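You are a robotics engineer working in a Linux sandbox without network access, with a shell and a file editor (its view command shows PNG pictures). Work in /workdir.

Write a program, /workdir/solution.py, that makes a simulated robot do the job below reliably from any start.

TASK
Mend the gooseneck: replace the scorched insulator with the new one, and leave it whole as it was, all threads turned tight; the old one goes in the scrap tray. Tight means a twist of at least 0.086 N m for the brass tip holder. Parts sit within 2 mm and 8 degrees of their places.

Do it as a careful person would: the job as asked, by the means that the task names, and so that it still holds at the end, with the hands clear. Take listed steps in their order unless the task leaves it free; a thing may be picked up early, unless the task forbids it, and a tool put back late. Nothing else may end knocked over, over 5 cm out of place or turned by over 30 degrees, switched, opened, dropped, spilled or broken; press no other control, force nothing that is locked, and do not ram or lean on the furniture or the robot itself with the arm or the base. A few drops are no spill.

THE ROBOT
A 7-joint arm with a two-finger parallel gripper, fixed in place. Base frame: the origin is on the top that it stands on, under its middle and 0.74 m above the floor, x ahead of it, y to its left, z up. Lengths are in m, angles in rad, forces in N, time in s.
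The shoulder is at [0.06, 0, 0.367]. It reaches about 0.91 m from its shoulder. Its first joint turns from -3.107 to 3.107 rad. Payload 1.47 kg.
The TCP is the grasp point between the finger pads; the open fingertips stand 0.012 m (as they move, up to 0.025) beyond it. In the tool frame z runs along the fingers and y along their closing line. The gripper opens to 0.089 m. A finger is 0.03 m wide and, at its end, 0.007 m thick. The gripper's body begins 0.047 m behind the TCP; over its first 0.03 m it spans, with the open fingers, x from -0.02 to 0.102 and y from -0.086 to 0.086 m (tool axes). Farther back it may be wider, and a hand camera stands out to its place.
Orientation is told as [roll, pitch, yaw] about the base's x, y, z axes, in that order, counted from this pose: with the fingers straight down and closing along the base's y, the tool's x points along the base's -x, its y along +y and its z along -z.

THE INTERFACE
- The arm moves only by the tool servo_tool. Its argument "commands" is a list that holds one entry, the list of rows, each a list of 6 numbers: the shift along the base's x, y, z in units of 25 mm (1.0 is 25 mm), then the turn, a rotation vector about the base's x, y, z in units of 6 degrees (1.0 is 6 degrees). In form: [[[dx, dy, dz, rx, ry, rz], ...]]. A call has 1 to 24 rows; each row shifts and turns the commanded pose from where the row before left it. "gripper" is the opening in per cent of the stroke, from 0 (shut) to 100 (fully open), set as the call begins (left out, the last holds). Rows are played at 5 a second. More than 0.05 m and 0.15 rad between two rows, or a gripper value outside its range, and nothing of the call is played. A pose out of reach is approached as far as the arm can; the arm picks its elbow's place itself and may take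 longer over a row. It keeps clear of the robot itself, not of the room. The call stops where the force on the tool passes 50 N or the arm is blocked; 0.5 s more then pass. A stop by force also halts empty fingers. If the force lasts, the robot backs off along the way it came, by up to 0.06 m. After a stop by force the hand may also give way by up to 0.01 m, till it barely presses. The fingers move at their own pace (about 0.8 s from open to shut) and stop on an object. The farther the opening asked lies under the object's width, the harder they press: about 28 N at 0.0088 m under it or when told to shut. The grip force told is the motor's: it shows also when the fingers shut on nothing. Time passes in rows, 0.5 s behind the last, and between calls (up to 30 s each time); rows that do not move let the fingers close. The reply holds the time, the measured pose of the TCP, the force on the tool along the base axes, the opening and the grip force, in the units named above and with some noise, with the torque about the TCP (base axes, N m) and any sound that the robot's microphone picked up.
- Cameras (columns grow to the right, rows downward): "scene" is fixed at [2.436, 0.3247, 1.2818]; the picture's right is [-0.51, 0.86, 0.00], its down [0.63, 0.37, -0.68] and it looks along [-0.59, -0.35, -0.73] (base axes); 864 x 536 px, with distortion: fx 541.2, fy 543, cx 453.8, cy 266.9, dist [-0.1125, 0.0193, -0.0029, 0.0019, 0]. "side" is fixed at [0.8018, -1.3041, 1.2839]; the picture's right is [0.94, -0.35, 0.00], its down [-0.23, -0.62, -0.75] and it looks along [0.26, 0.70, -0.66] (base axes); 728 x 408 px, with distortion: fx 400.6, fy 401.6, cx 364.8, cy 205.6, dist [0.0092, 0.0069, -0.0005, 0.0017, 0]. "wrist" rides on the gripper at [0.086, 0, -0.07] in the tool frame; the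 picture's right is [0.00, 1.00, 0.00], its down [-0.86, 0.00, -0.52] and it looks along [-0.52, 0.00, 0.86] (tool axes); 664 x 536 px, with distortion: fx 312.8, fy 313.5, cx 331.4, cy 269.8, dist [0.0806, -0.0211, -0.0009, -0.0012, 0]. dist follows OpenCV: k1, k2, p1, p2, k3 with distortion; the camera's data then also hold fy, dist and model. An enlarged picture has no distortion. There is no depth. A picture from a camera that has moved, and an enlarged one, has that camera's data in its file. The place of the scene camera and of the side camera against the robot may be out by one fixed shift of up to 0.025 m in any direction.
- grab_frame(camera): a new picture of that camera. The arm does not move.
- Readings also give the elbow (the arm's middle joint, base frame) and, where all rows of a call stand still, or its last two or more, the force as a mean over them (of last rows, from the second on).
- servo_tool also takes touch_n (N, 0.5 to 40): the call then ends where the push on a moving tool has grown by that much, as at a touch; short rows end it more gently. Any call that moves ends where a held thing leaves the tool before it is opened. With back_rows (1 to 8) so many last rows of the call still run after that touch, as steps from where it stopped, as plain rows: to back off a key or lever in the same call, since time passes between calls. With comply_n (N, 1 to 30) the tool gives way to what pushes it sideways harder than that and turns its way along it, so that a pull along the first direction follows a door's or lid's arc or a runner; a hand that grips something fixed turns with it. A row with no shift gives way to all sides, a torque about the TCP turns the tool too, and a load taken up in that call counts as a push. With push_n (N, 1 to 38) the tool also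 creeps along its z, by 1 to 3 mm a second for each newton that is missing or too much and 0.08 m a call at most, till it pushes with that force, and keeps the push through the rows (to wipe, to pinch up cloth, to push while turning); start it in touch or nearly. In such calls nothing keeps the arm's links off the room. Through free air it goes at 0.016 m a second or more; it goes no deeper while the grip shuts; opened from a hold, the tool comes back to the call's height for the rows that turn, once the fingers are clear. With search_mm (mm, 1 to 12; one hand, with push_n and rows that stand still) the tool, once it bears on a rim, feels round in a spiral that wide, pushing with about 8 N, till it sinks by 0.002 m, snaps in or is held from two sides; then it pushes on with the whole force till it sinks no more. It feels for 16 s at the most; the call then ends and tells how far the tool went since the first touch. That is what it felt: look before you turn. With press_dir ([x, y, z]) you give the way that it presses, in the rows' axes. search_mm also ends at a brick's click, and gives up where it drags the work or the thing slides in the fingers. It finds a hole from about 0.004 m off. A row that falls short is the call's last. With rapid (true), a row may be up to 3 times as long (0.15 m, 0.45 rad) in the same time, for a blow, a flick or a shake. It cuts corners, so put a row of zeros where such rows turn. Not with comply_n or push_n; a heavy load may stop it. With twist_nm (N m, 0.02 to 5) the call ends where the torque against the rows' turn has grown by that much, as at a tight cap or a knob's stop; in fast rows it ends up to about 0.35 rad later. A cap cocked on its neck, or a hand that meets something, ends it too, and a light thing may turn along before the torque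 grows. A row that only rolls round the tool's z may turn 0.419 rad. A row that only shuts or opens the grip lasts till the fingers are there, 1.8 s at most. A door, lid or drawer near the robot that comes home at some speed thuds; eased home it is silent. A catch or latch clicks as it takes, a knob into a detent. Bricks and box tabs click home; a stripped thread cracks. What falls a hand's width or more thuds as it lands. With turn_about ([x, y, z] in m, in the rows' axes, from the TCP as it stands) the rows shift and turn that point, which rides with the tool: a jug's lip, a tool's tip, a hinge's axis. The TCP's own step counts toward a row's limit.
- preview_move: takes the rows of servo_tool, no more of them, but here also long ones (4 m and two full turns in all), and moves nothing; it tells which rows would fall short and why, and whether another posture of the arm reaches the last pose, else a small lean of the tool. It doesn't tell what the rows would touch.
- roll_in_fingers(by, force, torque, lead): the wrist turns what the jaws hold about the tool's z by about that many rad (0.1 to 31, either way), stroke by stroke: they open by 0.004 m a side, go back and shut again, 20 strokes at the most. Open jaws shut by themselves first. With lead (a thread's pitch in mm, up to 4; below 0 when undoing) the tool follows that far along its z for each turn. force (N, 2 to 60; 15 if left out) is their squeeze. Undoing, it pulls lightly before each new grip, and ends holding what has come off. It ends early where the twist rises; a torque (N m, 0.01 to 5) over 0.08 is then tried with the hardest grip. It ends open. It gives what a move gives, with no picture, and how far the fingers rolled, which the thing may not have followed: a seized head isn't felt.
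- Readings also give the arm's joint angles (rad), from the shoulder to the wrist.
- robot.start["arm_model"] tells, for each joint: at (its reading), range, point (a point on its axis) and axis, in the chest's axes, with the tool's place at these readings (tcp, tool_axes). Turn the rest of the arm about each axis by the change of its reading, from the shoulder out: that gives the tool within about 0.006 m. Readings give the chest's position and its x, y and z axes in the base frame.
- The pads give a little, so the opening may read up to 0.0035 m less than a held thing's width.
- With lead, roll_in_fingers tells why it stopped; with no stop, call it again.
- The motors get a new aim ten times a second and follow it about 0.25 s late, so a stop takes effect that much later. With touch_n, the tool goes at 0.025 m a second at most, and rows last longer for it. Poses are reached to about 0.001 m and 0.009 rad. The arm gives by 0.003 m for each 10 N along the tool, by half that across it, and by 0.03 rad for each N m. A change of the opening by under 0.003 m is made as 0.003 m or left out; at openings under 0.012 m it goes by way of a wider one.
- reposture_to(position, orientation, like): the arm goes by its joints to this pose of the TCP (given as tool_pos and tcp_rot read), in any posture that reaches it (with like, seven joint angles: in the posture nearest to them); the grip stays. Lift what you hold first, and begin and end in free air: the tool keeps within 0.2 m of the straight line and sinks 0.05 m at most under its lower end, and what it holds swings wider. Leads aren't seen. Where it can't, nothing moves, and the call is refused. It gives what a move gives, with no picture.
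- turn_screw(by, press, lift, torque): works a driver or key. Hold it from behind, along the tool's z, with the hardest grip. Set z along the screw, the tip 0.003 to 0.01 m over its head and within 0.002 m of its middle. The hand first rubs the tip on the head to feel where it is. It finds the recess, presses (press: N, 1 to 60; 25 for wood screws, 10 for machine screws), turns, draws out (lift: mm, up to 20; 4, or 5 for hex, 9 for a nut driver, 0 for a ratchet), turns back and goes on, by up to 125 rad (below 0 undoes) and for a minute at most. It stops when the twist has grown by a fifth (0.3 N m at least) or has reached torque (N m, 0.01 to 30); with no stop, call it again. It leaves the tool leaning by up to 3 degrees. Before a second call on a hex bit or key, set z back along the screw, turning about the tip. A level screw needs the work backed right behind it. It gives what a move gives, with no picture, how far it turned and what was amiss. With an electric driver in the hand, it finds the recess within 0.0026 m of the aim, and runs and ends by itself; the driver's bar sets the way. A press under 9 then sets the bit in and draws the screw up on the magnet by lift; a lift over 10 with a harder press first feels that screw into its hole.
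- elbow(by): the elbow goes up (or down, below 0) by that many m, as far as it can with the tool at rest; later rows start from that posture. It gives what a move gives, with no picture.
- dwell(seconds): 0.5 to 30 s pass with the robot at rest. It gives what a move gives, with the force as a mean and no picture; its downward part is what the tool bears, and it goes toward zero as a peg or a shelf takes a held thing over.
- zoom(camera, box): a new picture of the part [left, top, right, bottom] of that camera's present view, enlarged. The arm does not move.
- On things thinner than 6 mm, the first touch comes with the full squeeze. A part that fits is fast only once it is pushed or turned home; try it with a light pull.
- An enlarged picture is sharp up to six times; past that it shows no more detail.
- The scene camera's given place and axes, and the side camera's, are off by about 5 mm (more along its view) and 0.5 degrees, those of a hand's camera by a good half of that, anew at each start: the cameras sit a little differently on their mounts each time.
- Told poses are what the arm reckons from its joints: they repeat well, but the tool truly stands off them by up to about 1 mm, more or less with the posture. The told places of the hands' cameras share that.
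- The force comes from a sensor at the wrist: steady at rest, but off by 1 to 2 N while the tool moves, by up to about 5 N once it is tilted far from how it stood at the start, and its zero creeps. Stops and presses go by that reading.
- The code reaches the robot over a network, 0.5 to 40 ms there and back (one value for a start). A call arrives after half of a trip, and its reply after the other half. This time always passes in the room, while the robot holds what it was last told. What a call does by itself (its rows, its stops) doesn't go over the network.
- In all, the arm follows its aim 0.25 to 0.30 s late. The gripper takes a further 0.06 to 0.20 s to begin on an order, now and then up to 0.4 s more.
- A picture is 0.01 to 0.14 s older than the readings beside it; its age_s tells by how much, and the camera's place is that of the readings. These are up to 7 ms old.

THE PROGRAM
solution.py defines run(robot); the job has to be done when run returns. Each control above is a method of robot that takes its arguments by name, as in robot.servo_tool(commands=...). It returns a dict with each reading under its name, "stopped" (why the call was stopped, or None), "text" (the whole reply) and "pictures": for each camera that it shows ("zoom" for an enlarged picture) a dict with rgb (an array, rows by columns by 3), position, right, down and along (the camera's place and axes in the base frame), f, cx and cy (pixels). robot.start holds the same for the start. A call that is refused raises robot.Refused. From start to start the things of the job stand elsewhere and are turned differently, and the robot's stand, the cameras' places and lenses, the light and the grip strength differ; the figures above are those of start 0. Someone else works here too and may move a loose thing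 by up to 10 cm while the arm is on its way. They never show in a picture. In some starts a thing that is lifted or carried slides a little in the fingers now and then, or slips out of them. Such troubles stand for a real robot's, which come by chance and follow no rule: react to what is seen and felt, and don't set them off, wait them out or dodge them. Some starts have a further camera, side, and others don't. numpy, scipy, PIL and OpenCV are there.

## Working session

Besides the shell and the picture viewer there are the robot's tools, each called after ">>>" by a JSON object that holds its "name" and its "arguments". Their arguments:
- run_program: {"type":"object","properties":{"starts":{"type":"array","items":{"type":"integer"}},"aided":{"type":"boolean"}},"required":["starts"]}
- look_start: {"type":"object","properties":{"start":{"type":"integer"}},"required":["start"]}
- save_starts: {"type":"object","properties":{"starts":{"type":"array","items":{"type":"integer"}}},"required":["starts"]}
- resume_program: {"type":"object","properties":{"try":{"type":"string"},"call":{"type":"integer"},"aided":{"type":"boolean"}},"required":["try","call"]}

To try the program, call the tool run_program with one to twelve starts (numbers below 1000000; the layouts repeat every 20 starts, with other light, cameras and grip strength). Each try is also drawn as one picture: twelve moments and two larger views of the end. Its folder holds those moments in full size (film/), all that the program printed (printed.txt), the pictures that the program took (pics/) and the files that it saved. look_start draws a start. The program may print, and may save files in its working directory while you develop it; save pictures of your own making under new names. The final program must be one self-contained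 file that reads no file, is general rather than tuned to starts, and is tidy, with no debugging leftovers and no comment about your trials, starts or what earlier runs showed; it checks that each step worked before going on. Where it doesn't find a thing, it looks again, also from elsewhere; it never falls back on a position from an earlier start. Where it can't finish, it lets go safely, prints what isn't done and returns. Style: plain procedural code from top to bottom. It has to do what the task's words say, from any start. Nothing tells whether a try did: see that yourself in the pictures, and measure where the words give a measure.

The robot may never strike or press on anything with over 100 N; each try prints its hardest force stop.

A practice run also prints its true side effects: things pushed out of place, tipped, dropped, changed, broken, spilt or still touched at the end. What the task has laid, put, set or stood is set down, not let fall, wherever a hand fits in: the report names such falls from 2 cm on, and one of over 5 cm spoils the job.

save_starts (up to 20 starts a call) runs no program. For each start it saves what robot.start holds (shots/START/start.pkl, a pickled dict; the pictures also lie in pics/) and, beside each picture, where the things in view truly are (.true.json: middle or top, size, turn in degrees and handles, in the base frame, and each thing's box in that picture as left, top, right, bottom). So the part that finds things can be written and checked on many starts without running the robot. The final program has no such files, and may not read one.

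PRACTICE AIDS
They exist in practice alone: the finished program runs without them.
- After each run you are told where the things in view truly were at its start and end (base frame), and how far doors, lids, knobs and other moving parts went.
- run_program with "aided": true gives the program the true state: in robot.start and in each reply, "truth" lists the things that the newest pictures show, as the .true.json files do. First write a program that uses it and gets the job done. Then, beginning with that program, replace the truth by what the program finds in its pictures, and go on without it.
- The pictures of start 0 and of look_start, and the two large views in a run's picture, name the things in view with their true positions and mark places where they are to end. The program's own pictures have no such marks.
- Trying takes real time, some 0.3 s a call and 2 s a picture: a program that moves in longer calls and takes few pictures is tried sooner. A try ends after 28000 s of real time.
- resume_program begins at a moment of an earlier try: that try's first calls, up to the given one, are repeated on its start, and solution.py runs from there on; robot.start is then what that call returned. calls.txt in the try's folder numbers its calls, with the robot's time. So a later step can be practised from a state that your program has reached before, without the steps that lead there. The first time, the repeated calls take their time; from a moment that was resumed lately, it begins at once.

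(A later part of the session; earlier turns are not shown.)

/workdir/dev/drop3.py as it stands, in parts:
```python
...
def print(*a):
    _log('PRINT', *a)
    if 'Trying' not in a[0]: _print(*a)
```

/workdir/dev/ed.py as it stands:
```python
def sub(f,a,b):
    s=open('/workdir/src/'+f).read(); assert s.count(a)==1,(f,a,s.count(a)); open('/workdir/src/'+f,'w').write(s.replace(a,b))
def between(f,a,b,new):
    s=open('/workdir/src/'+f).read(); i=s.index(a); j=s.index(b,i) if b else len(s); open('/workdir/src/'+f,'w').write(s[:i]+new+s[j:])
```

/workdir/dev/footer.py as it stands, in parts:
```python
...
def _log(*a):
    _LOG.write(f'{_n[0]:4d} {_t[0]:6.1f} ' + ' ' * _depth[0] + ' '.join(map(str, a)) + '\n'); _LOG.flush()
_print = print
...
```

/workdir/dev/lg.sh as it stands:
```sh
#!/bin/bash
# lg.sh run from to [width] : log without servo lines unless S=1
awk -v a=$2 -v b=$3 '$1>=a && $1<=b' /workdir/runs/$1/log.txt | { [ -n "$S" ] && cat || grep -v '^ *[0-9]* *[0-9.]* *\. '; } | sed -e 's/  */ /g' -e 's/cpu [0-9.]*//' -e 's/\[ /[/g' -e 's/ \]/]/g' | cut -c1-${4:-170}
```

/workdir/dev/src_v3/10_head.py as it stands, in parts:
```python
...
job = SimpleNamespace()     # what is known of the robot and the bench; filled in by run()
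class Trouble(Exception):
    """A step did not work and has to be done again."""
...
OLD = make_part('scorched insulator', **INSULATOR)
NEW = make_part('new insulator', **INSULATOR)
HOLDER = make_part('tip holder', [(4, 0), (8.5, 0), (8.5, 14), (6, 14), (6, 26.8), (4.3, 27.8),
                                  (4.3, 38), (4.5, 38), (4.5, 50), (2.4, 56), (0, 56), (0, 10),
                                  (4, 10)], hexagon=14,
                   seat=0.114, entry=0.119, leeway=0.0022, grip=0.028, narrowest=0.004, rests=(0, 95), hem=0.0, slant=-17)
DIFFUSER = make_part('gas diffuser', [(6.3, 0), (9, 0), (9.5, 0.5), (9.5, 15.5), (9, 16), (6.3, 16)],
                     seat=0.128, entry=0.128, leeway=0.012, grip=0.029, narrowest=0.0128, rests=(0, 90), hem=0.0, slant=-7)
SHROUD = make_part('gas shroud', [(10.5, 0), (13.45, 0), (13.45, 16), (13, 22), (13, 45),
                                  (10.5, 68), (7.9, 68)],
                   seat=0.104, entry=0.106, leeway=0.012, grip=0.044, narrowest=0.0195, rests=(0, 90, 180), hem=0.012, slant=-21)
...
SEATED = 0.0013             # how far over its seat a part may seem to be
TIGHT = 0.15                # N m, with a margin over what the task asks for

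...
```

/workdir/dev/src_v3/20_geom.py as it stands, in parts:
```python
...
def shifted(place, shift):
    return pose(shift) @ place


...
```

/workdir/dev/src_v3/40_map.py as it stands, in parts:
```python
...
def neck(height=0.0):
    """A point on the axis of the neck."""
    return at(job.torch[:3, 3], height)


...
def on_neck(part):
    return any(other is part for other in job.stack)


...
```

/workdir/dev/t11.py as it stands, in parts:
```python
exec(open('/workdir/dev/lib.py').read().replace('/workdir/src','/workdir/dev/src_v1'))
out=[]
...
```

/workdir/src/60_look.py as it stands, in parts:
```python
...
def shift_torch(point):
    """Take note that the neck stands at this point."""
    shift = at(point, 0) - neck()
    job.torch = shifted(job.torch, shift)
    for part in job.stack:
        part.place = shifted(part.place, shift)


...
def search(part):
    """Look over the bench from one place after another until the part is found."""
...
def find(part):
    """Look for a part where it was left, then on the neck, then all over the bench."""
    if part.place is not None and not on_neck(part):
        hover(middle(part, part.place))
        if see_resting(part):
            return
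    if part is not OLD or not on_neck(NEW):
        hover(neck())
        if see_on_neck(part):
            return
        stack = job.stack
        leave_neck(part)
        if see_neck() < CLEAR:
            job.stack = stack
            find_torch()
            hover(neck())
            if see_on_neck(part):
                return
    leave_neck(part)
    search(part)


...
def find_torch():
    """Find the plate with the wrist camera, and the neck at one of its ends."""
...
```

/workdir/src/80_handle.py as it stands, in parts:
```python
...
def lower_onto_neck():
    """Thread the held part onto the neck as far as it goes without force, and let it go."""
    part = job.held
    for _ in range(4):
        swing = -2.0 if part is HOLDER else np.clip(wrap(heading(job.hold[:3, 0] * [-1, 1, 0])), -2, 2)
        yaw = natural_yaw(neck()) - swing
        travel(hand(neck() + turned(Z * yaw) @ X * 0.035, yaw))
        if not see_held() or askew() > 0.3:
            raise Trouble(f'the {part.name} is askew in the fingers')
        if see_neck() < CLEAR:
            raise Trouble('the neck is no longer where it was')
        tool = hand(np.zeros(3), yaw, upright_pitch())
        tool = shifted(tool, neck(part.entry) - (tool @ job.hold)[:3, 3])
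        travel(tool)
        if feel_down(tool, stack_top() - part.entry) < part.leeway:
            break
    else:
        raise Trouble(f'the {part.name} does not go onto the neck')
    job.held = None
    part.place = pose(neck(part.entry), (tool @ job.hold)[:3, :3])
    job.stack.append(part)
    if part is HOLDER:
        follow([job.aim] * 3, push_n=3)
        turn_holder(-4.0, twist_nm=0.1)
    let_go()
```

>>> {"name": "run_program", "arguments": {"starts": [44,45,46,47], "aided": true}}

```text
start 44: the program ran to its end; ended at 636 s after 354 calls; force stops 0; side effects: none; picture: runs/034_start44/film.png
truly, at the start (base frame, m): new insulator middle [0.201, 0.302, 0.007], turned -99.0 degrees; brass tip holder middle [0.23, 0.47, 0.142], turned -130.0 degrees; copper gas shroud middle [0.23, 0.47, 0.138], turned -130.0 degrees; scorched insulator middle [0.23, 0.47, 0.107], turned -130.0 degrees; scrap tray top [0.27, 0.63, 0.004], turned 90.0 degrees; leaflet middle [-0.14, 0.441, 0.133], turned 95.0 degrees; torch gooseneck middle [0.166, 0.393, 0.061], turned -130.0 degrees
truly, at the end (base frame, m): new insulator middle [0.23, 0.468, 0.107], turned -104.0 degrees; gas diffuser middle [0.071, 0.47, 0.008], turned -113.0 degrees; brass tip holder middle [0.23, 0.469, 0.142], turned 93.0 degrees; copper gas shroud middle [0.156, 0.534, 0.034], turned -71.0 degrees; scorched insulator middle [0.268, 0.633, 0.011], turned 171.0 degrees; scrap tray top [0.27, 0.63, 0.004], turned 90.0 degrees; torch gooseneck middle [0.166, 0.392, 0.061], turned -130.0 degrees; scrap tray middle [0.27, 0.63, 0.015], turned 90.0 degrees; leaflet middle [-0.14, 0.441, 0.133], turned 95.0 degrees
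truly, parts that move: brown mailer right inner wall turns from 90 (shut) to 0 (open) degrees: 0 at the start, 0 to 0 on the way, 0 at the end; brown mailer right wall top turns from 90 (shut) to 0 (open) degrees: 0 at the start, 0 to 0 on the way, 0 at the end; brown mailer right outer wall turns from 90 (shut) to 0 (open) degrees: 0 at the start, 0 to 0 on the way, 0 at the end; brown mailer right back ear turns from 90 (shut) to 0 (open) degrees: 0 at the start, 0 to 0 on the way, 0 at the end
tightened to 0.17 True
The gooseneck is mended.
undoing [np.float64(0.12), np.float64(0.13), np.float64(0.09), np.float64(0.04), np.float64(0.08), np.float64(0.06), np.float64(0.06), np.float64(0.09), np.float64(0.06), np.float64(0.05), np.float64(0.08), np.float64(0.05), np.float64(0.07), np.float64(0.04)]

start 45: the program ran to its end; ended at 619 s after 354 calls; force stops 0; side effects: none; picture: runs/034_start45/film.png
truly, at the start (base frame, m): new insulator middle [0.287, 0.509, 0.007], turned -73.0 degrees; brass tip holder middle [0.18, 0.52, 0.142], turned -130.0 degrees; copper gas shroud middle [0.18, 0.52, 0.138], turned -130.0 degrees; scorched insulator middle [0.18, 0.52, 0.107], turned -130.0 degrees; scrap tray top [0.22, 0.68, 0.004], turned 90.0 degrees; leaflet middle [-0.191, 0.522, 0.133], turned 90.0 degrees; torch gooseneck middle [0.116, 0.443, 0.061], turned -130.0 degrees
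truly, at the end (base frame, m): new insulator middle [0.179, 0.519, 0.107], turned -92.0 degrees; gas diffuser middle [0.007, 0.491, 0.008], turned -117.0 degrees; brass tip holder middle [0.179, 0.519, 0.142], turned 97.0 degrees; copper gas shroud middle [0.091, 0.555, 0.034], turned -66.0 degrees; scorched insulator middle [0.22, 0.67, 0.011], turned 154.0 degrees; scrap tray top [0.22, 0.68, 0.004], turned 90.0 degrees; torch gooseneck middle [0.115, 0.442, 0.061], turned -130.0 degrees; scrap tray middle [0.22, 0.68, 0.015], turned 90.0 degrees; leaflet middle [-0.191, 0.522, 0.133], turned 90.0 degrees
truly, parts that move: brown mailer right inner wall turns from 90 (shut) to 0 (open) degrees: 0 at the start, 0 to 0 on the way, 0 at the end
tightened to 0.21 True
The gooseneck is mended.
undoing [np.float64(0.14), np.float64(0.11), np.float64(0.14), np.float64(0.11), np.float64(0.12), np.float64(0.12), np.float64(0.09), np.float64(0.11), np.float64(0.07), np.float64(0.06), np.float64(0.07), np.float64(0.08), np.float64(0.06), np.float64(0.05)]

start 46: the program ran to its end; ended at 651 s after 374 calls; force stops 0; side effects: none; picture: runs/034_start46/film.png
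truly, at the start (base frame, m): new insulator middle [0.352, 0.116, 0.007], turned -139.0 degrees; brass tip holder middle [0.53, 0.205, 0.142], turned -175.0 degrees; copper gas shroud middle [0.53, 0.205, 0.138], turned -175.0 degrees; scorched insulator middle [0.53, 0.205, 0.107], turned -175.0 degrees; scrap tray top [0.672, 0.29, 0.004], turned 45.0 degrees; torch gooseneck middle [0.431, 0.196, 0.061], turned -175.0 degrees
truly, at the end (base frame, m): new insulator middle [0.53, 0.203, 0.107], turned -146.0 degrees; gas diffuser middle [0.555, 0.323, 0.008], turned 142.0 degrees; brass tip holder middle [0.53, 0.203, 0.142], turned -18.0 degrees; copper gas shroud middle [0.471, 0.302, 0.034], turned -159.0 degrees; scorched insulator middle [0.672, 0.29, 0.011], turned 148.0 degrees; scrap tray top [0.672, 0.29, 0.004], turned 45.0 degrees; torch gooseneck middle [0.43, 0.195, 0.061], turned -175.0 degrees; scrap tray middle [0.672, 0.29, 0.015], turned 45.0 degrees; leaflet middle [0.244, 0.462, 0.133], turned 46.0 degrees
truly, parts that move: brown mailer right inner wall turns from 90 (shut) to 0 (open) degrees: 0 at the start, 0 to 0 on the way, 0 at the end; brown mailer right back ear turns from 90 (shut) to 0 (open) degrees: 0 at the start, 0 to 0 on the way, 0 at the end; brown mailer right outer wall turns from 90 (shut) to 0 (open) degrees: 0 at the start, 0 to 0 on the way, 0 at the end; brown mailer right lid wing turns from 90 (shut) to 0 (open) degrees: 0 at the start, 0 to 0 on the way, 0 at the end; brown mailer right front ear turns from 90 (shut) to 0 (open) degrees: -0 at the start, -0 to -0 on the way, -0 at the end; brown mailer right wall top turns from 90 (shut) to 0 (open) degrees: 0 at the start, 0 to 0 on the way, 0 at the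 end
tightened to 0.19 True
Trying again: the gas diffuser is no longer where it was.
The gooseneck is mended.
undoing [np.float64(0.227), np.float64(0.187), np.float64(0.157), np.float64(0.157), np.float64(0.107), np.float64(0.057), np.float64(0.107), np.float64(0.107), np.float64(0.077), np.float64(0.067), np.float64(0.057), np.float64(0.037), np.float64(0.037), np.float64(0.027)]

start 47: the program ran to its end; ended at 608 s after 357 calls; force stops 0; side effects: none; picture: runs/034_start47/film.png
truly, at the start (base frame, m): new insulator middle [0.42, 0.052, 0.007], turned -160.0 degrees; copper gas shroud middle [0.53, 0.205, 0.138], turned -175.0 degrees; scorched insulator middle [0.53, 0.205, 0.107], turned -175.0 degrees; scrap tray top [0.672, 0.29, 0.004], turned 45.0 degrees; leaflet middle [0.27, 0.424, 0.133], turned 40.0 degrees; torch gooseneck middle [0.431, 0.196, 0.061], turned -175.0 degrees
truly, at the end (base frame, m): new insulator middle [0.528, 0.205, 0.107], turned -173.0 degrees; gas diffuser middle [0.534, 0.093, 0.008], turned 177.0 degrees; brass tip holder middle [0.528, 0.205, 0.142], turned 42.0 degrees; copper gas shroud middle [0.512, 0.325, 0.034], turned -159.0 degrees; scorched insulator middle [0.671, 0.292, 0.011], turned 131.0 degrees; scrap tray top [0.672, 0.29, 0.004], turned 45.0 degrees; torch gooseneck middle [0.429, 0.196, 0.061], turned -175.0 degrees; scrap tray middle [0.672, 0.29, 0.015], turned 45.0 degrees; leaflet middle [0.27, 0.424, 0.133], turned 40.0 degrees
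truly, parts that move: brown mailer right inner wall turns from 90 (shut) to 0 (open) degrees: 0 at the start, 0 to 0 on the way, 0 at the end; brown mailer right outer wall turns from 90 (shut) to 0 (open) degrees: 0 at the start, 0 to 0 on the way, 0 at the end; brown mailer right front ear turns from 90 (shut) to 0 (open) degrees: -0 at the start, -0 to -0 on the way, -0 at the end; brown mailer right back ear turns from 90 (shut) to 0 (open) degrees: 0 at the start, 0 to 0 on the way, 0 at the end
tightened to 0.21 True
The gooseneck is mended.
undoing [np.float64(0.15), np.float64(0.13), np.float64(0.14), np.float64(0.18), np.float64(0.1), np.float64(0.09), np.float64(0.06), np.float64(0.09), np.float64(0.07), np.float64(0.07), np.float64(0.08), np.float64(0.07), np.float64(0.06), np.float64(0.06)]
```

```bash
cd /workdir; python - <<'EOF'
import glob,re
for d in sorted(glob.glob('runs/033_*')+glob.glob('runs/034_*')):
    L=open(d+'/log.txt').read().split('\n')
    i=[k for k,l in enumerate(L) if re.search(r' tighten -?[0-9]',l)]
    out=[]
    for k in i:
        z=float(L[k].split()[-1]); seq=[float(re.search(r'Tz (\S+)',L[k-1]).group(1))-z]
        j=k+1
        while '= tighten' not in L[j]:
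            m=re.search(r'Tz (\S+)',L[j]); 
            if m: seq.append(float(m.group(1))-z)
            j+=1
        out.append(f'z{z:+.2f} '+' '.join(f'{100*s:.0f}' for s in seq)+' '+L[j].split()[4])
    print(d[-7:],' | '.join(out))
EOF
dev/lg.sh 034_start46 255 290 150 | grep -v "match" | head -30
```

```text
start32 z+0.00 -6 12 20 16 True
start33 z+0.00 -11 13 14 22 21 True
start34 z+0.00 -7 12 11 17 17 True
start35 z+0.00 -8 12 14 15 21 True
start36 z+0.01 -8 10 11 11 16 20 True
start37 z+0.01 -4 9 10 13 14 20 24 True
start38 z+0.01 -11 11 13 19 21 True
start39 z+0.01 -9 8 10 18 15 True
start40 z+0.00 -6 8 8 12 14 19 18 True
start41 z-0.01 -5 8 9 13 16 13 25 20 True
start42 z+0.00 -4 8 8 9 15 18 True
start43 z+0.00 -7 10 15 18 True
start44 z+0.00 -8 8 9 17 17 True
start45 z-0.01 -5 10 12 14 16 21 True
start46 z+0.01 -9 8 17 12 17 19 True
start47 z+0.00 -5 9 12 10 17 12 19 21 True
 255 460.0 = see_resting True at <[0.4849 0.0113 0.] z[0. 0. 1.] x-148> ERR [-0.1 -0.7 0.] tilt 0 yaw 179.0 
 256 461.8 see_resting gas diffuser 0.380
 257 461.8 = see_resting True at <[0.4849 0.0113 0.] z[0. 0. 1.] x-148> ERR [-0.1 -0.7 0.] tilt 0 yaw 179.0 
 257 461.8 = close_in True 
 258 463.1 lift gas diffuser
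 260 468.4 see_held
 261 468.4 = see_held True hold <[-0.0016 0.0001 0.0289] z[0. 0. -1.] x165> at <[0.4848 0.0117 0.1827] z[-0. 0. 1.] x-148> ERR [-0.2 -0.3 -0.3] tilt 0
 261 468.4 lower_onto_neck
 262 476.6 see_held
 263 476.6 = see_held True hold <[-0.0015 0.0001 0.0288] z[-0. 0. -1.] x165> at <[0.4947 0.1989 0.1826] z[-0. -0.01 1.] x-156> ERR [-0.4 -0.1 -0.4] ti
 263 476.6 see_neck
 264 476.6 = see_neck 0.647 neck [0.5303 0.2042] yaw -174.0 TRUE -175.0 [0.53, 0.204, 0.142] 
 265 479.2 feel_down <[0.5318 0.2045 0.1568] z[-0. -0. -1.] x8> 0.042
 268 486.6 = feel_down -0.000 
 269 487.8 find gas diffuser
 271 490.2 see_on_neck gas diffuser
 272 490.2 = see_on_neck True at <[0.5307 0.2044 0.128] z[0. 0. 1.] x-157> ERR [-0.3 -0.6 0.] tilt 0 yaw 171.0 
 272 490.2 put_on gas shroud
 272 490.2 find gas shroud
 273 491.8 see_resting gas shroud
 274 491.8 = see_resting True at <[0.5331 0.3225 0.] z[0. 0. 1.] x-146> ERR [0.1 0.5 -0.] tilt 0 yaw -159.0 
 274 491.8 take gas shroud
 274 491.8 close_in gas shroud
 274 491.8 grip_for gas shroud
 274 491.8 = grip_for (<[0.5331 0.3225 0.044] z[0. 0. -1.] x34>, 0.045) 
 277 497.8 see_resting gas shroud 0.380
 278 497.8 = see_resting True at <[0.533 0.3223 0.] z[0. 0. 1.] x-146> ERR [0. 0.3 -0.] tilt 0 yaw -159.0 
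 279 501.7 see_resting gas shroud 0.380
 280 501.7 = see_resting True at <[0.5334 0.3225 0.] z[0. 0. 1.] x-146> ERR [0.4 0.5 -0.] tilt 0 yaw -159.0 
 280 501.7 = close_in True 
```

```bash
cd /workdir; cat > /tmp/e2.py <<'EOF'
import sys; sys.path.insert(0,'/workdir/dev')
from ed import *
sub('10_head.py','TIGHT = 0.15 ','TIGHT = 0.19 ')
sub('80_handle.py','''            raise Trouble('the neck is no longer where it was')
''','''            find_torch()
            continue
''')
EOF
python /tmp/e2.py; cat > dev/shift.py <<'EOF'

import re as _re
_S = int(_re.findall(r'start(\d+)', _os.getcwd())[-1]); _rng = np.random.default_rng(_S); _done = set()
def _off():
    a = _rng.uniform(0, 6.28); return np.array([np.cos(a), np.sin(a), 0]) * _rng.uniform(0.03, 0.09)
def _inject(name, when, what):
    f = globals()[name]
    def g(*a):
        key = (name, when(*a))
        if key[1] and key not in _done:
            _done.add(key); d = _off(); _log('INJECT', what, name, d); _print('shift', what, name, d.round(3))
            if what == 'torch': shift_torch(neck() + d)
            else: job.tray = shifted(job.tray, d)
        return f(*a)
    globals()[name] = g
_A = (SHROUD, DIFFUSER, HOLDER, OLD)[_S % 4]; _B = (NEW, HOLDER, DIFFUSER, SHROUD)[_S % 4]
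_inject('take', lambda p: p is _A and on_neck(p), 'torch')
_inject('lower_onto_neck', lambda: job.held is _B, 'torch')
_inject('place_in_tray', lambda: True, 'tray')
EOF
./mk.sh dev dev/shift.py
```

```text
1603 solution.py
```

>>> {"name": "run_program", "arguments": {"starts": [48,49,50,51], "aided": true}}

```text
start 48: the program ran to its end; ended at 380 s after 260 calls; force stops 0; side effects: none; picture: runs/035_start48/film.png
truly, at the start (base frame, m): new insulator middle [0.22, 0.494, 0.007], turned -65.0 degrees; brass tip holder middle [0.18, 0.57, 0.142], turned -130.0 degrees; copper gas shroud middle [0.18, 0.57, 0.138], turned -130.0 degrees; scorched insulator middle [0.18, 0.57, 0.107], turned -130.0 degrees; scrap tray top [0.22, 0.73, 0.004], turned 90.0 degrees; leaflet middle [-0.156, 0.527, 0.133], turned 84.0 degrees; torch gooseneck middle [0.116, 0.493, 0.061], turned -130.0 degrees
truly, at the end (base frame, m): new insulator middle [0.22, 0.494, 0.007], turned -65.0 degrees; gas diffuser middle [0.217, 0.407, 0.008], turned -140.0 degrees; brass tip holder middle [0.281, 0.595, 0.028], turned -66.0 degrees; copper gas shroud middle [0.092, 0.617, 0.034], turned -75.0 degrees; scorched insulator middle [0.162, 0.747, 0.007], turned -162.0 degrees; scrap tray top [0.225, 0.728, 0.004], turned 91.0 degrees; scrap tray middle [0.225, 0.728, 0.015], turned 91.0 degrees; torch gooseneck middle [0.116, 0.493, 0.061], turned -130.0 degrees; leaflet middle [-0.156, 0.527, 0.133], turned 84.0 degrees
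truly, parts that move: brown mailer right inner wall turns from 90 (shut) to 0 (open) degrees: 0 at the start, 0 to 0 on the way, 0 at the end; brown mailer right wall top turns from 90 (shut) to 0 (open) degrees: 0 at the start, 0 to 0 on the way, 0 at the end; brown mailer right outer wall turns from 90 (shut) to 0 (open) degrees: 0 at the start, 0 to 0 on the way, 0 at the end
shift torch take [-0.05   0.043  0.   ]
Trying again: the fingers missed the gas shroud.
shift tray place_in_tray [-0.071 -0.006  0.   ]
Trying again: the scorched insulator is not in the tray.
Trying again: the hand cannot get at the scorched insulator.
Trying again: the hand cannot get at the scorched insulator.
Trying again: the hand cannot get at the scorched insulator.
Trying again: the hand cannot get at the scorched insulator.
Trying again: the hand cannot get at the scorched insulator.
Trying again: the hand cannot get at the scorched insulator.
Trying again: the hand cannot get at the scorched insulator.
Trying again: the hand cannot get at the scorched insulator.
Trying again: the hand cannot get at the scorched insulator.
Trying again: the hand cannot get at the scorched insulator.
Trying again: the fingers missed the scorched insulator.
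Trying again: the hand cannot get at the scorched insulator.
Trying again: the hand cannot get at the scorched insulator.
Trying again: the hand cannot get at the scorched insulator.
Trying again: the hand cannot get at the scorched insulator.
Stopped, as the same step has failed too often. Not done: scrap the scorched insulator, put the new insulator on, screw the tip holder tight, put the gas diffuser on, push the gas shroud home, check the scrap tray.

start 49: the program ran to its end; ended at 650 s after 358 calls; force stops 0; side effects: none; picture: runs/035_start49/film.png
truly, at the start (base frame, m): new insulator middle [0.385, 0.463, 0.007], turned -74.0 degrees; brass tip holder middle [0.28, 0.47, 0.142], turned -130.0 degrees; copper gas shroud middle [0.28, 0.47, 0.138], turned -130.0 degrees; scorched insulator middle [0.28, 0.47, 0.107], turned -130.0 degrees; scrap tray top [0.32, 0.63, 0.004], turned 90.0 degrees; torch gooseneck middle [0.216, 0.393, 0.061], turned -130.0 degrees
truly, at the end (base frame, m): new insulator middle [0.281, 0.469, 0.107], turned -96.0 degrees; brass tip holder middle [0.28, 0.469, 0.142], turned 11.0 degrees; copper gas shroud middle [0.28, 0.469, 0.138], turned -130.0 degrees; scorched insulator middle [0.32, 0.63, 0.011], turned -152.0 degrees; scrap tray top [0.32, 0.63, 0.004], turned 90.0 degrees; scrap tray middle [0.32, 0.63, 0.015], turned 90.0 degrees; torch gooseneck middle [0.216, 0.392, 0.061], turned -130.0 degrees
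truly, parts that move: brown mailer right inner wall turns from 90 (shut) to 0 (open) degrees: 0 at the start, 0 to 0 on the way, 0 at the end
shift torch take [-0.043  0.05   0.   ]
Trying again: the fingers missed the gas diffuser.
shift tray place_in_tray [-0.052  0.042  0.   ]
Trying again: something is in the way of the scorched insulator.
shift torch lower_onto_neck [-0.017 -0.026  0.   ]
The gooseneck is mended.

start 50: the program ran to its end; ended at 618 s after 356 calls; force stops 0; side effects: none; picture: runs/035_start50/film.png
truly, at the start (base frame, m): new insulator middle [0.36, 0.402, 0.007], turned -98.0 degrees; brass tip holder middle [0.28, 0.47, 0.142], turned -130.0 degrees; copper gas shroud middle [0.28, 0.47, 0.138], turned -130.0 degrees; scorched insulator middle [0.28, 0.47, 0.107], turned -130.0 degrees; scrap tray top [0.32, 0.63, 0.004], turned 90.0 degrees; leaflet middle [-0.048, 0.485, 0.133], turned 94.0 degrees; torch gooseneck middle [0.216, 0.393, 0.061], turned -130.0 degrees
truly, at the end (base frame, m): new insulator middle [0.28, 0.469, 0.107], turned -116.0 degrees; brass tip holder middle [0.28, 0.469, 0.142], turned -168.0 degrees; copper gas shroud middle [0.28, 0.469, 0.138], turned -131.0 degrees; scorched insulator middle [0.32, 0.63, 0.011], turned -157.0 degrees; scrap tray top [0.32, 0.63, 0.004], turned 90.0 degrees; scrap tray middle [0.32, 0.63, 0.015], turned 90.0 degrees; torch gooseneck middle [0.216, 0.393, 0.061], turned -130.0 degrees; leaflet middle [-0.048, 0.485, 0.133], turned 94.0 degrees
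truly, parts that move: brown mailer right inner wall turns from 90 (shut) to 0 (open) degrees: 0 at the start, 0 to 0 on the way, 0 at the end; brown mailer right wall top turns from 90 (shut) to 0 (open) degrees: 0 at the start, 0 to 0 on the way, 0 at the end
shift torch take [ 0.018 -0.078  0.   ]
Trying again: the fingers missed the tip holder.
shift tray place_in_tray [-0.084 -0.026  0.   ]
Trying again: the scorched insulator is not in the tray.
shift torch lower_onto_neck [0.006 0.069 0.   ]
The gooseneck is mended.

start 51: the program ran to its end; ended at 608 s after 352 calls; force stops 0; side effects: none; picture: runs/035_start51/film.png
truly, at the start (base frame, m): new insulator middle [0.473, 0.096, 0.007], turned -99.0 degrees; brass tip holder middle [0.53, 0.276, 0.142], turned -175.0 degrees; copper gas shroud middle [0.53, 0.276, 0.138], turned -175.0 degrees; scorched insulator middle [0.53, 0.276, 0.107], turned -175.0 degrees; scrap tray top [0.672, 0.361, 0.004], turned 45.0 degrees; torch gooseneck middle [0.431, 0.267, 0.061], turned -175.0 degrees
truly, at the end (base frame, m): new insulator middle [0.531, 0.275, 0.107], turned -113.0 degrees; brass tip holder middle [0.53, 0.275, 0.142], turned 37.0 degrees; copper gas shroud middle [0.53, 0.275, 0.138], turned -175.0 degrees; scorched insulator middle [0.691, 0.409, 0.011], turned 142.0 degrees; scrap tray top [0.675, 0.37, 0.004], turned 46.0 degrees; scrap tray middle [0.675, 0.37, 0.015], turned 46.0 degrees; torch gooseneck middle [0.431, 0.267, 0.061], turned -175.0 degrees
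truly, parts that move: brown mailer right inner wall turns from 90 (shut) to 0 (open) degrees: 0 at the start, 0 to 0 on the way, 0 at the end; brown mailer right wall top turns from 90 (shut) to 0 (open) degrees: 0 at the start, 0 to 0 on the way, 0 at the end; brown mailer right front ear turns from 90 (shut) to 0 (open) degrees: -0 at the start, -0 to -0 on the way, -0 at the end; brown mailer right outer wall turns from 90 (shut) to 0 (open) degrees: 0 at the start, 0 to 0 on the way, 0 at the end
shift torch take [ 0.045 -0.017  0.   ]
Trying again: the fingers missed the scorched insulator.
shift tray place_in_tray [-0.001  0.043  0.   ]
Trying again: the gas diffuser is no longer where it was.
shift torch lower_onto_neck [ 0.01  -0.042  0.   ]
The gooseneck is mended.
```

```bash
cd /workdir; cat src/*.py > /tmp/all.py; awk 'length>100{print FILENAME": "FNR": "length}' src/*.py | tr '\n' ';'; python -m pyflakes /tmp/all.py 2>&1 | head; python - <<'EOF'
import re
s=open('/tmp/all.py').read()
names=set(re.findall(r'^def (\w+)',s,re.M))|set(re.findall(r'^([A-Z_]+) =',s,re.M))
print([n for n in names if len(re.findall(r'\b'+n+r'\b',s))<2])
EOF
S=1 dev/lg.sh 033_start32 105 135 150 | grep -v match | head -70
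```

```text
src/10_head.py: 49: 101;src/10_head.py: 50: 110;src/10_head.py: 57: 122;src/10_head.py: 58: 101;src/10_head.py: 59: 123;src/10_head.py: 62: 129;src/10_head.py: 63: 102;src/40_map.py: 62: 102;src/40_map.py: 72: 105;src/40_map.py: 120: 102;src/50_move.py: 35: 103;src/50_move.py: 57: 103;src/50_move.py: 74: 101;src/60_look.py: 25: 103;src/60_look.py: 144: 101;src/70_plan.py: 33: 105;src/70_plan.py: 55: 101;src/70_plan.py: 94: 105;src/70_plan.py: 135: 101;src/70_plan.py: 137: 102;src/80_handle.py: 101: 104;src/80_handle.py: 192: 103;
python3.13: No module named pyflakes
[]
 105 173.9 . 1 {'gripper': 31.5} p [0.1816, 0.5695, 0.1473] r [-0.005, 0.002, -0.703] F [0.0, 0.1, 0.0] Tz 0.0 g 0.0283 j7 -1.079 
 106 176.2 . 9 p [0.1797, 0.571, 0.1473] r [0.002, 0.0, 2.44] F [0.1, 0.5, 0.2] Tz 0.0 g 0.0283 j7 1.759 
 107 177.4 . 1 {'gripper': 0.0} p [0.1796, 0.5706, 0.1468] r [0.003, -0.002, 2.44] F [-1.3, -0.9, 0.6] Tz -0.02 g 0.0168 j7 1.759 
 108 179.7 . 9 p [0.1808, 0.5696, 0.148] r [0.002, 0.003, -0.7] F [0.8, 0.1, -0.2] Tz 0.0 g 0.0168 j7 -1.079 
 108 179.7 comes_away
 109 181.5 MOVED brass tip holder [0.18, 0.57, 0.148] -> [0.18, 0.57, 0.153] tilt 0
 109 181.5 . 6 {'touch_n': 3} p [0.1803, 0.5698, 0.153] r [0.003, 0.002, -0.702] F [0.2, 0.2, -0.4] Tz 0.0 g 0.0168 j7 -1.073 
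 109 181.5 = comes_away True 
 109 181.5 lift tip holder
 110 183.2 . 6 {'touch_n': 20} p [0.1803, 0.5697, 0.1651] r [0.002, 0.002, -0.702] F [0.1, 0.1, -0.5] Tz -0.01 g 0.0168 j7 -1.073 
 110 183.2 see_held
 111 183.2 = see_held True hold <[0.0007 -0.0001 0.0285] z[-0. 0. -1.] x60> at <[0.1797 0.5702 0.1366] z[0. -0. 1.] x79> ERR [-0.1 0.1 -0.4] tilt 0 ya
 111 183.2 place_on_bench
 111 183.2 = place_on_bench <[0.1965 0.4282 0.0285] z[-0. 0. -1.] x-19> 
 111 183.2 set_down <[0.1965 0.4282 0.0285] z[-0. 0. -1.] x-19>
 112 189.9 . 20 {'touch_n': 5} p [0.1962, 0.4277, 0.1648] r [-0.004, -0.003, 2.808] F [0.3, 0.0, -0.5] Tz 0.01 g 0.0168 j7 1.45 
 112 189.9 see_held
 113 189.9 = see_held True hold <[0.0007 -0.0001 0.0284] z[-0. 0. -1.] x60> at <[0.1969 0.4276 0.1364] z[-0. -0.01 1.] x-80> ERR [-0.2 0.4 -0.6] tilt 
 114 195.5 . 7 {'touch_n': 5} p [0.1967, 0.428, 0.0416] r [-0.002, -0.004, 2.803] F [0.1, 0.1, -0.1] Tz 0.0 g 0.0168 j7 1.257 
 115 198.4 . 12 {'touch_n': 3} p [0.1961, 0.4287, 0.028] r [-0.002, -0.004, 2.803] F [0.3, 0.0, 0.3] Tz 0.01 g 0.0168 j7 1.243 ST row 12: the force on
 116 199.6 . 1 {'gripper': 39.2} p [0.1961, 0.4287, 0.0279] r [-0.002, -0.004, 2.803] F [0.0, 0.0, 0.2] Tz 0.0 g 0.0352 j7 1.243 
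 117 203.3 . 16 p [0.1969, 0.4271, 0.2154] r [-0.002, -0.004, 2.803] F [-0.1, 0.0, -0.2] Tz 0.0 g 0.0352 j7 1.545 
 117 203.3 find tip holder
 118 206.3 . 12 p [0.1974, 0.428, 0.2145] r [-0.003, 0.004, -1.878] F [0.0, 0.0, 0.2] Tz 0.0 g 0.0352 j7 -0.044 
 118 206.3 see_resting tip holder
 119 206.3 = see_resting True at <[0.1975 0.4283 0.] z[0. 0. 1.] x-80> ERR [0.5 0.3 0.] tilt 0 yaw -109.0 
 119 206.3 scrap scorched insulator
 119 206.3 find_tray
 120 207.6 . 2 p [0.1978, 0.4278, 0.25] r [-0.004, 0.003, -1.88] F [0.2, -0.1, 0.0] Tz 0.0 g 0.0352 j7 -0.016 
 121 209.8 . 8 p [0.2034, 0.6441, 0.2506] r [0.002, 0.328, -1.787] F [0.3, 0.0, -0.1] Tz 0.01 g 0.0352 j7 -0.117 
 122 209.8 see_tray (view)
 122 209.8 = see_tray True <[0.221 0.731 0.] z[0. 0. 1.] x88> TRUE [0.22, 0.73, 0.015] 90.0 
 122 209.8 find scorched insulator
 123 211.3 . 3 p [0.1809, 0.5691, 0.2154] r [0.0, 0.005, -1.778] F [0.1, 0.3, 0.5] Tz 0.0 g 0.0352 j7 -0.087 
 123 211.3 see_on_neck scorched insulator
 124 211.3 = see_on_neck True at <[0.1808 0.5696 0.1] z[0. 0. 1.] x-103> ERR [0.8 -0.4 0.] tilt 0 yaw -130.0 
 124 211.3 take scorched insulator
 124 211.3 grip_for scorched insulator
 124 211.3 = grip_for (<[0.1808 0.5696 0.131] z[0. 0. -1.] x77>, 0.045) 
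 125 212.2 . 1 p [0.1813, 0.569, 0.2151] r [-0.002, 0.004, -1.791] F [0.1, 0.0, 0.1] Tz 0.01 g 0.0352 j7 -0.077 
 126 213.6 . 1 {'gripper': 50.7} p [0.1813, 0.569, 0.2151] r [-0.002, 0.004, -1.791] F [-0.1, 0.1, 0.2] Tz 0.01 g 0.0451 j7 -0.077 
 127 217.5 . 5 {'touch_n': 5} p [0.1812, 0.5697, 0.1313] r [0.0, 0.004, -1.791] F [0.0, 0.0, 0.2] Tz 0.01 g 0.0451 j7 -0.106 
 128 218.8 . 1 {'gripper': 0.0} p [0.1809, 0.5698, 0.1313] r [-0.002, 0.004, -1.791] F [-0.7, 0.6, 0.3] Tz 0.01 g 0.0196 j7 -0.106 
 128 218.8 lift scorched insulator
 129 220.6 . 6 {'touch_n': 20} p [0.181, 0.5697, 0.1437] r [-0.002, 0.004, -1.791] F [-0.4, -0.1, 0.2] Tz 0.0 g 0.0196 j7 -0.101 
 130 221.6 . 2 p [0.1813, 0.5693, 0.1654] r [0.0, 0.002, -1.791] F [0.3, 0.1, -0.2] Tz -0.01 g 0.0196 j7 -0.093 
 130 221.6 see_held
 131 221.6 = see_held True hold <[-0.0003 -0. 0.0317] z[0. 0. -1.] x-180> at <[0.1812 0.5691 0.1337] z[0. 0. 1.] x-103> ERR [0.2 0.1 -0.3] tilt 0 yaw 
 131 221.6 find_tray
 132 225.6 . 5 {'touch_n': 5} p [0.1808, 0.5694, 0.25] r [-0.002, 0.004, -1.791] F [0.1, 0.1, -0.3] Tz -0.01 g 0.0196 j7 -0.061 
 133 229.2 . 4 {'touch_n': 5} p [0.2025, 0.6444, 0.2491] r [0.003, 0.335, -1.791] F [-0.2, -0.2, -0.1] Tz -0.02 g 0.0196 j7 -0.106 
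 134 229.2 see_tray (view)
 134 229.2 = see_tray True <[0.221 0.728 0.] z[0. 0. 1.] x90> TRUE [0.22, 0.73, 0.015] 90.0 
 134 229.2 place_in_tray
 134 229.2 = place_in_tray <[0.2213 0.7222 0.0381] z[-0.01 0.25 -0.97] x93> 
 134 229.2 set_down <[0.2213 0.7222 0.0381] z[-0.01 0.25 -0.97] x93>
 135 234.9 . 6 {'touch_n': 5} p [0.2218, 0.7212, 0.1682] r [0.001, 0.246, -1.529] F [-0.3, -0.2, 0.0] Tz -0.02 g 0.0196 j7 -0.372 
 135 234.9 see_held
```

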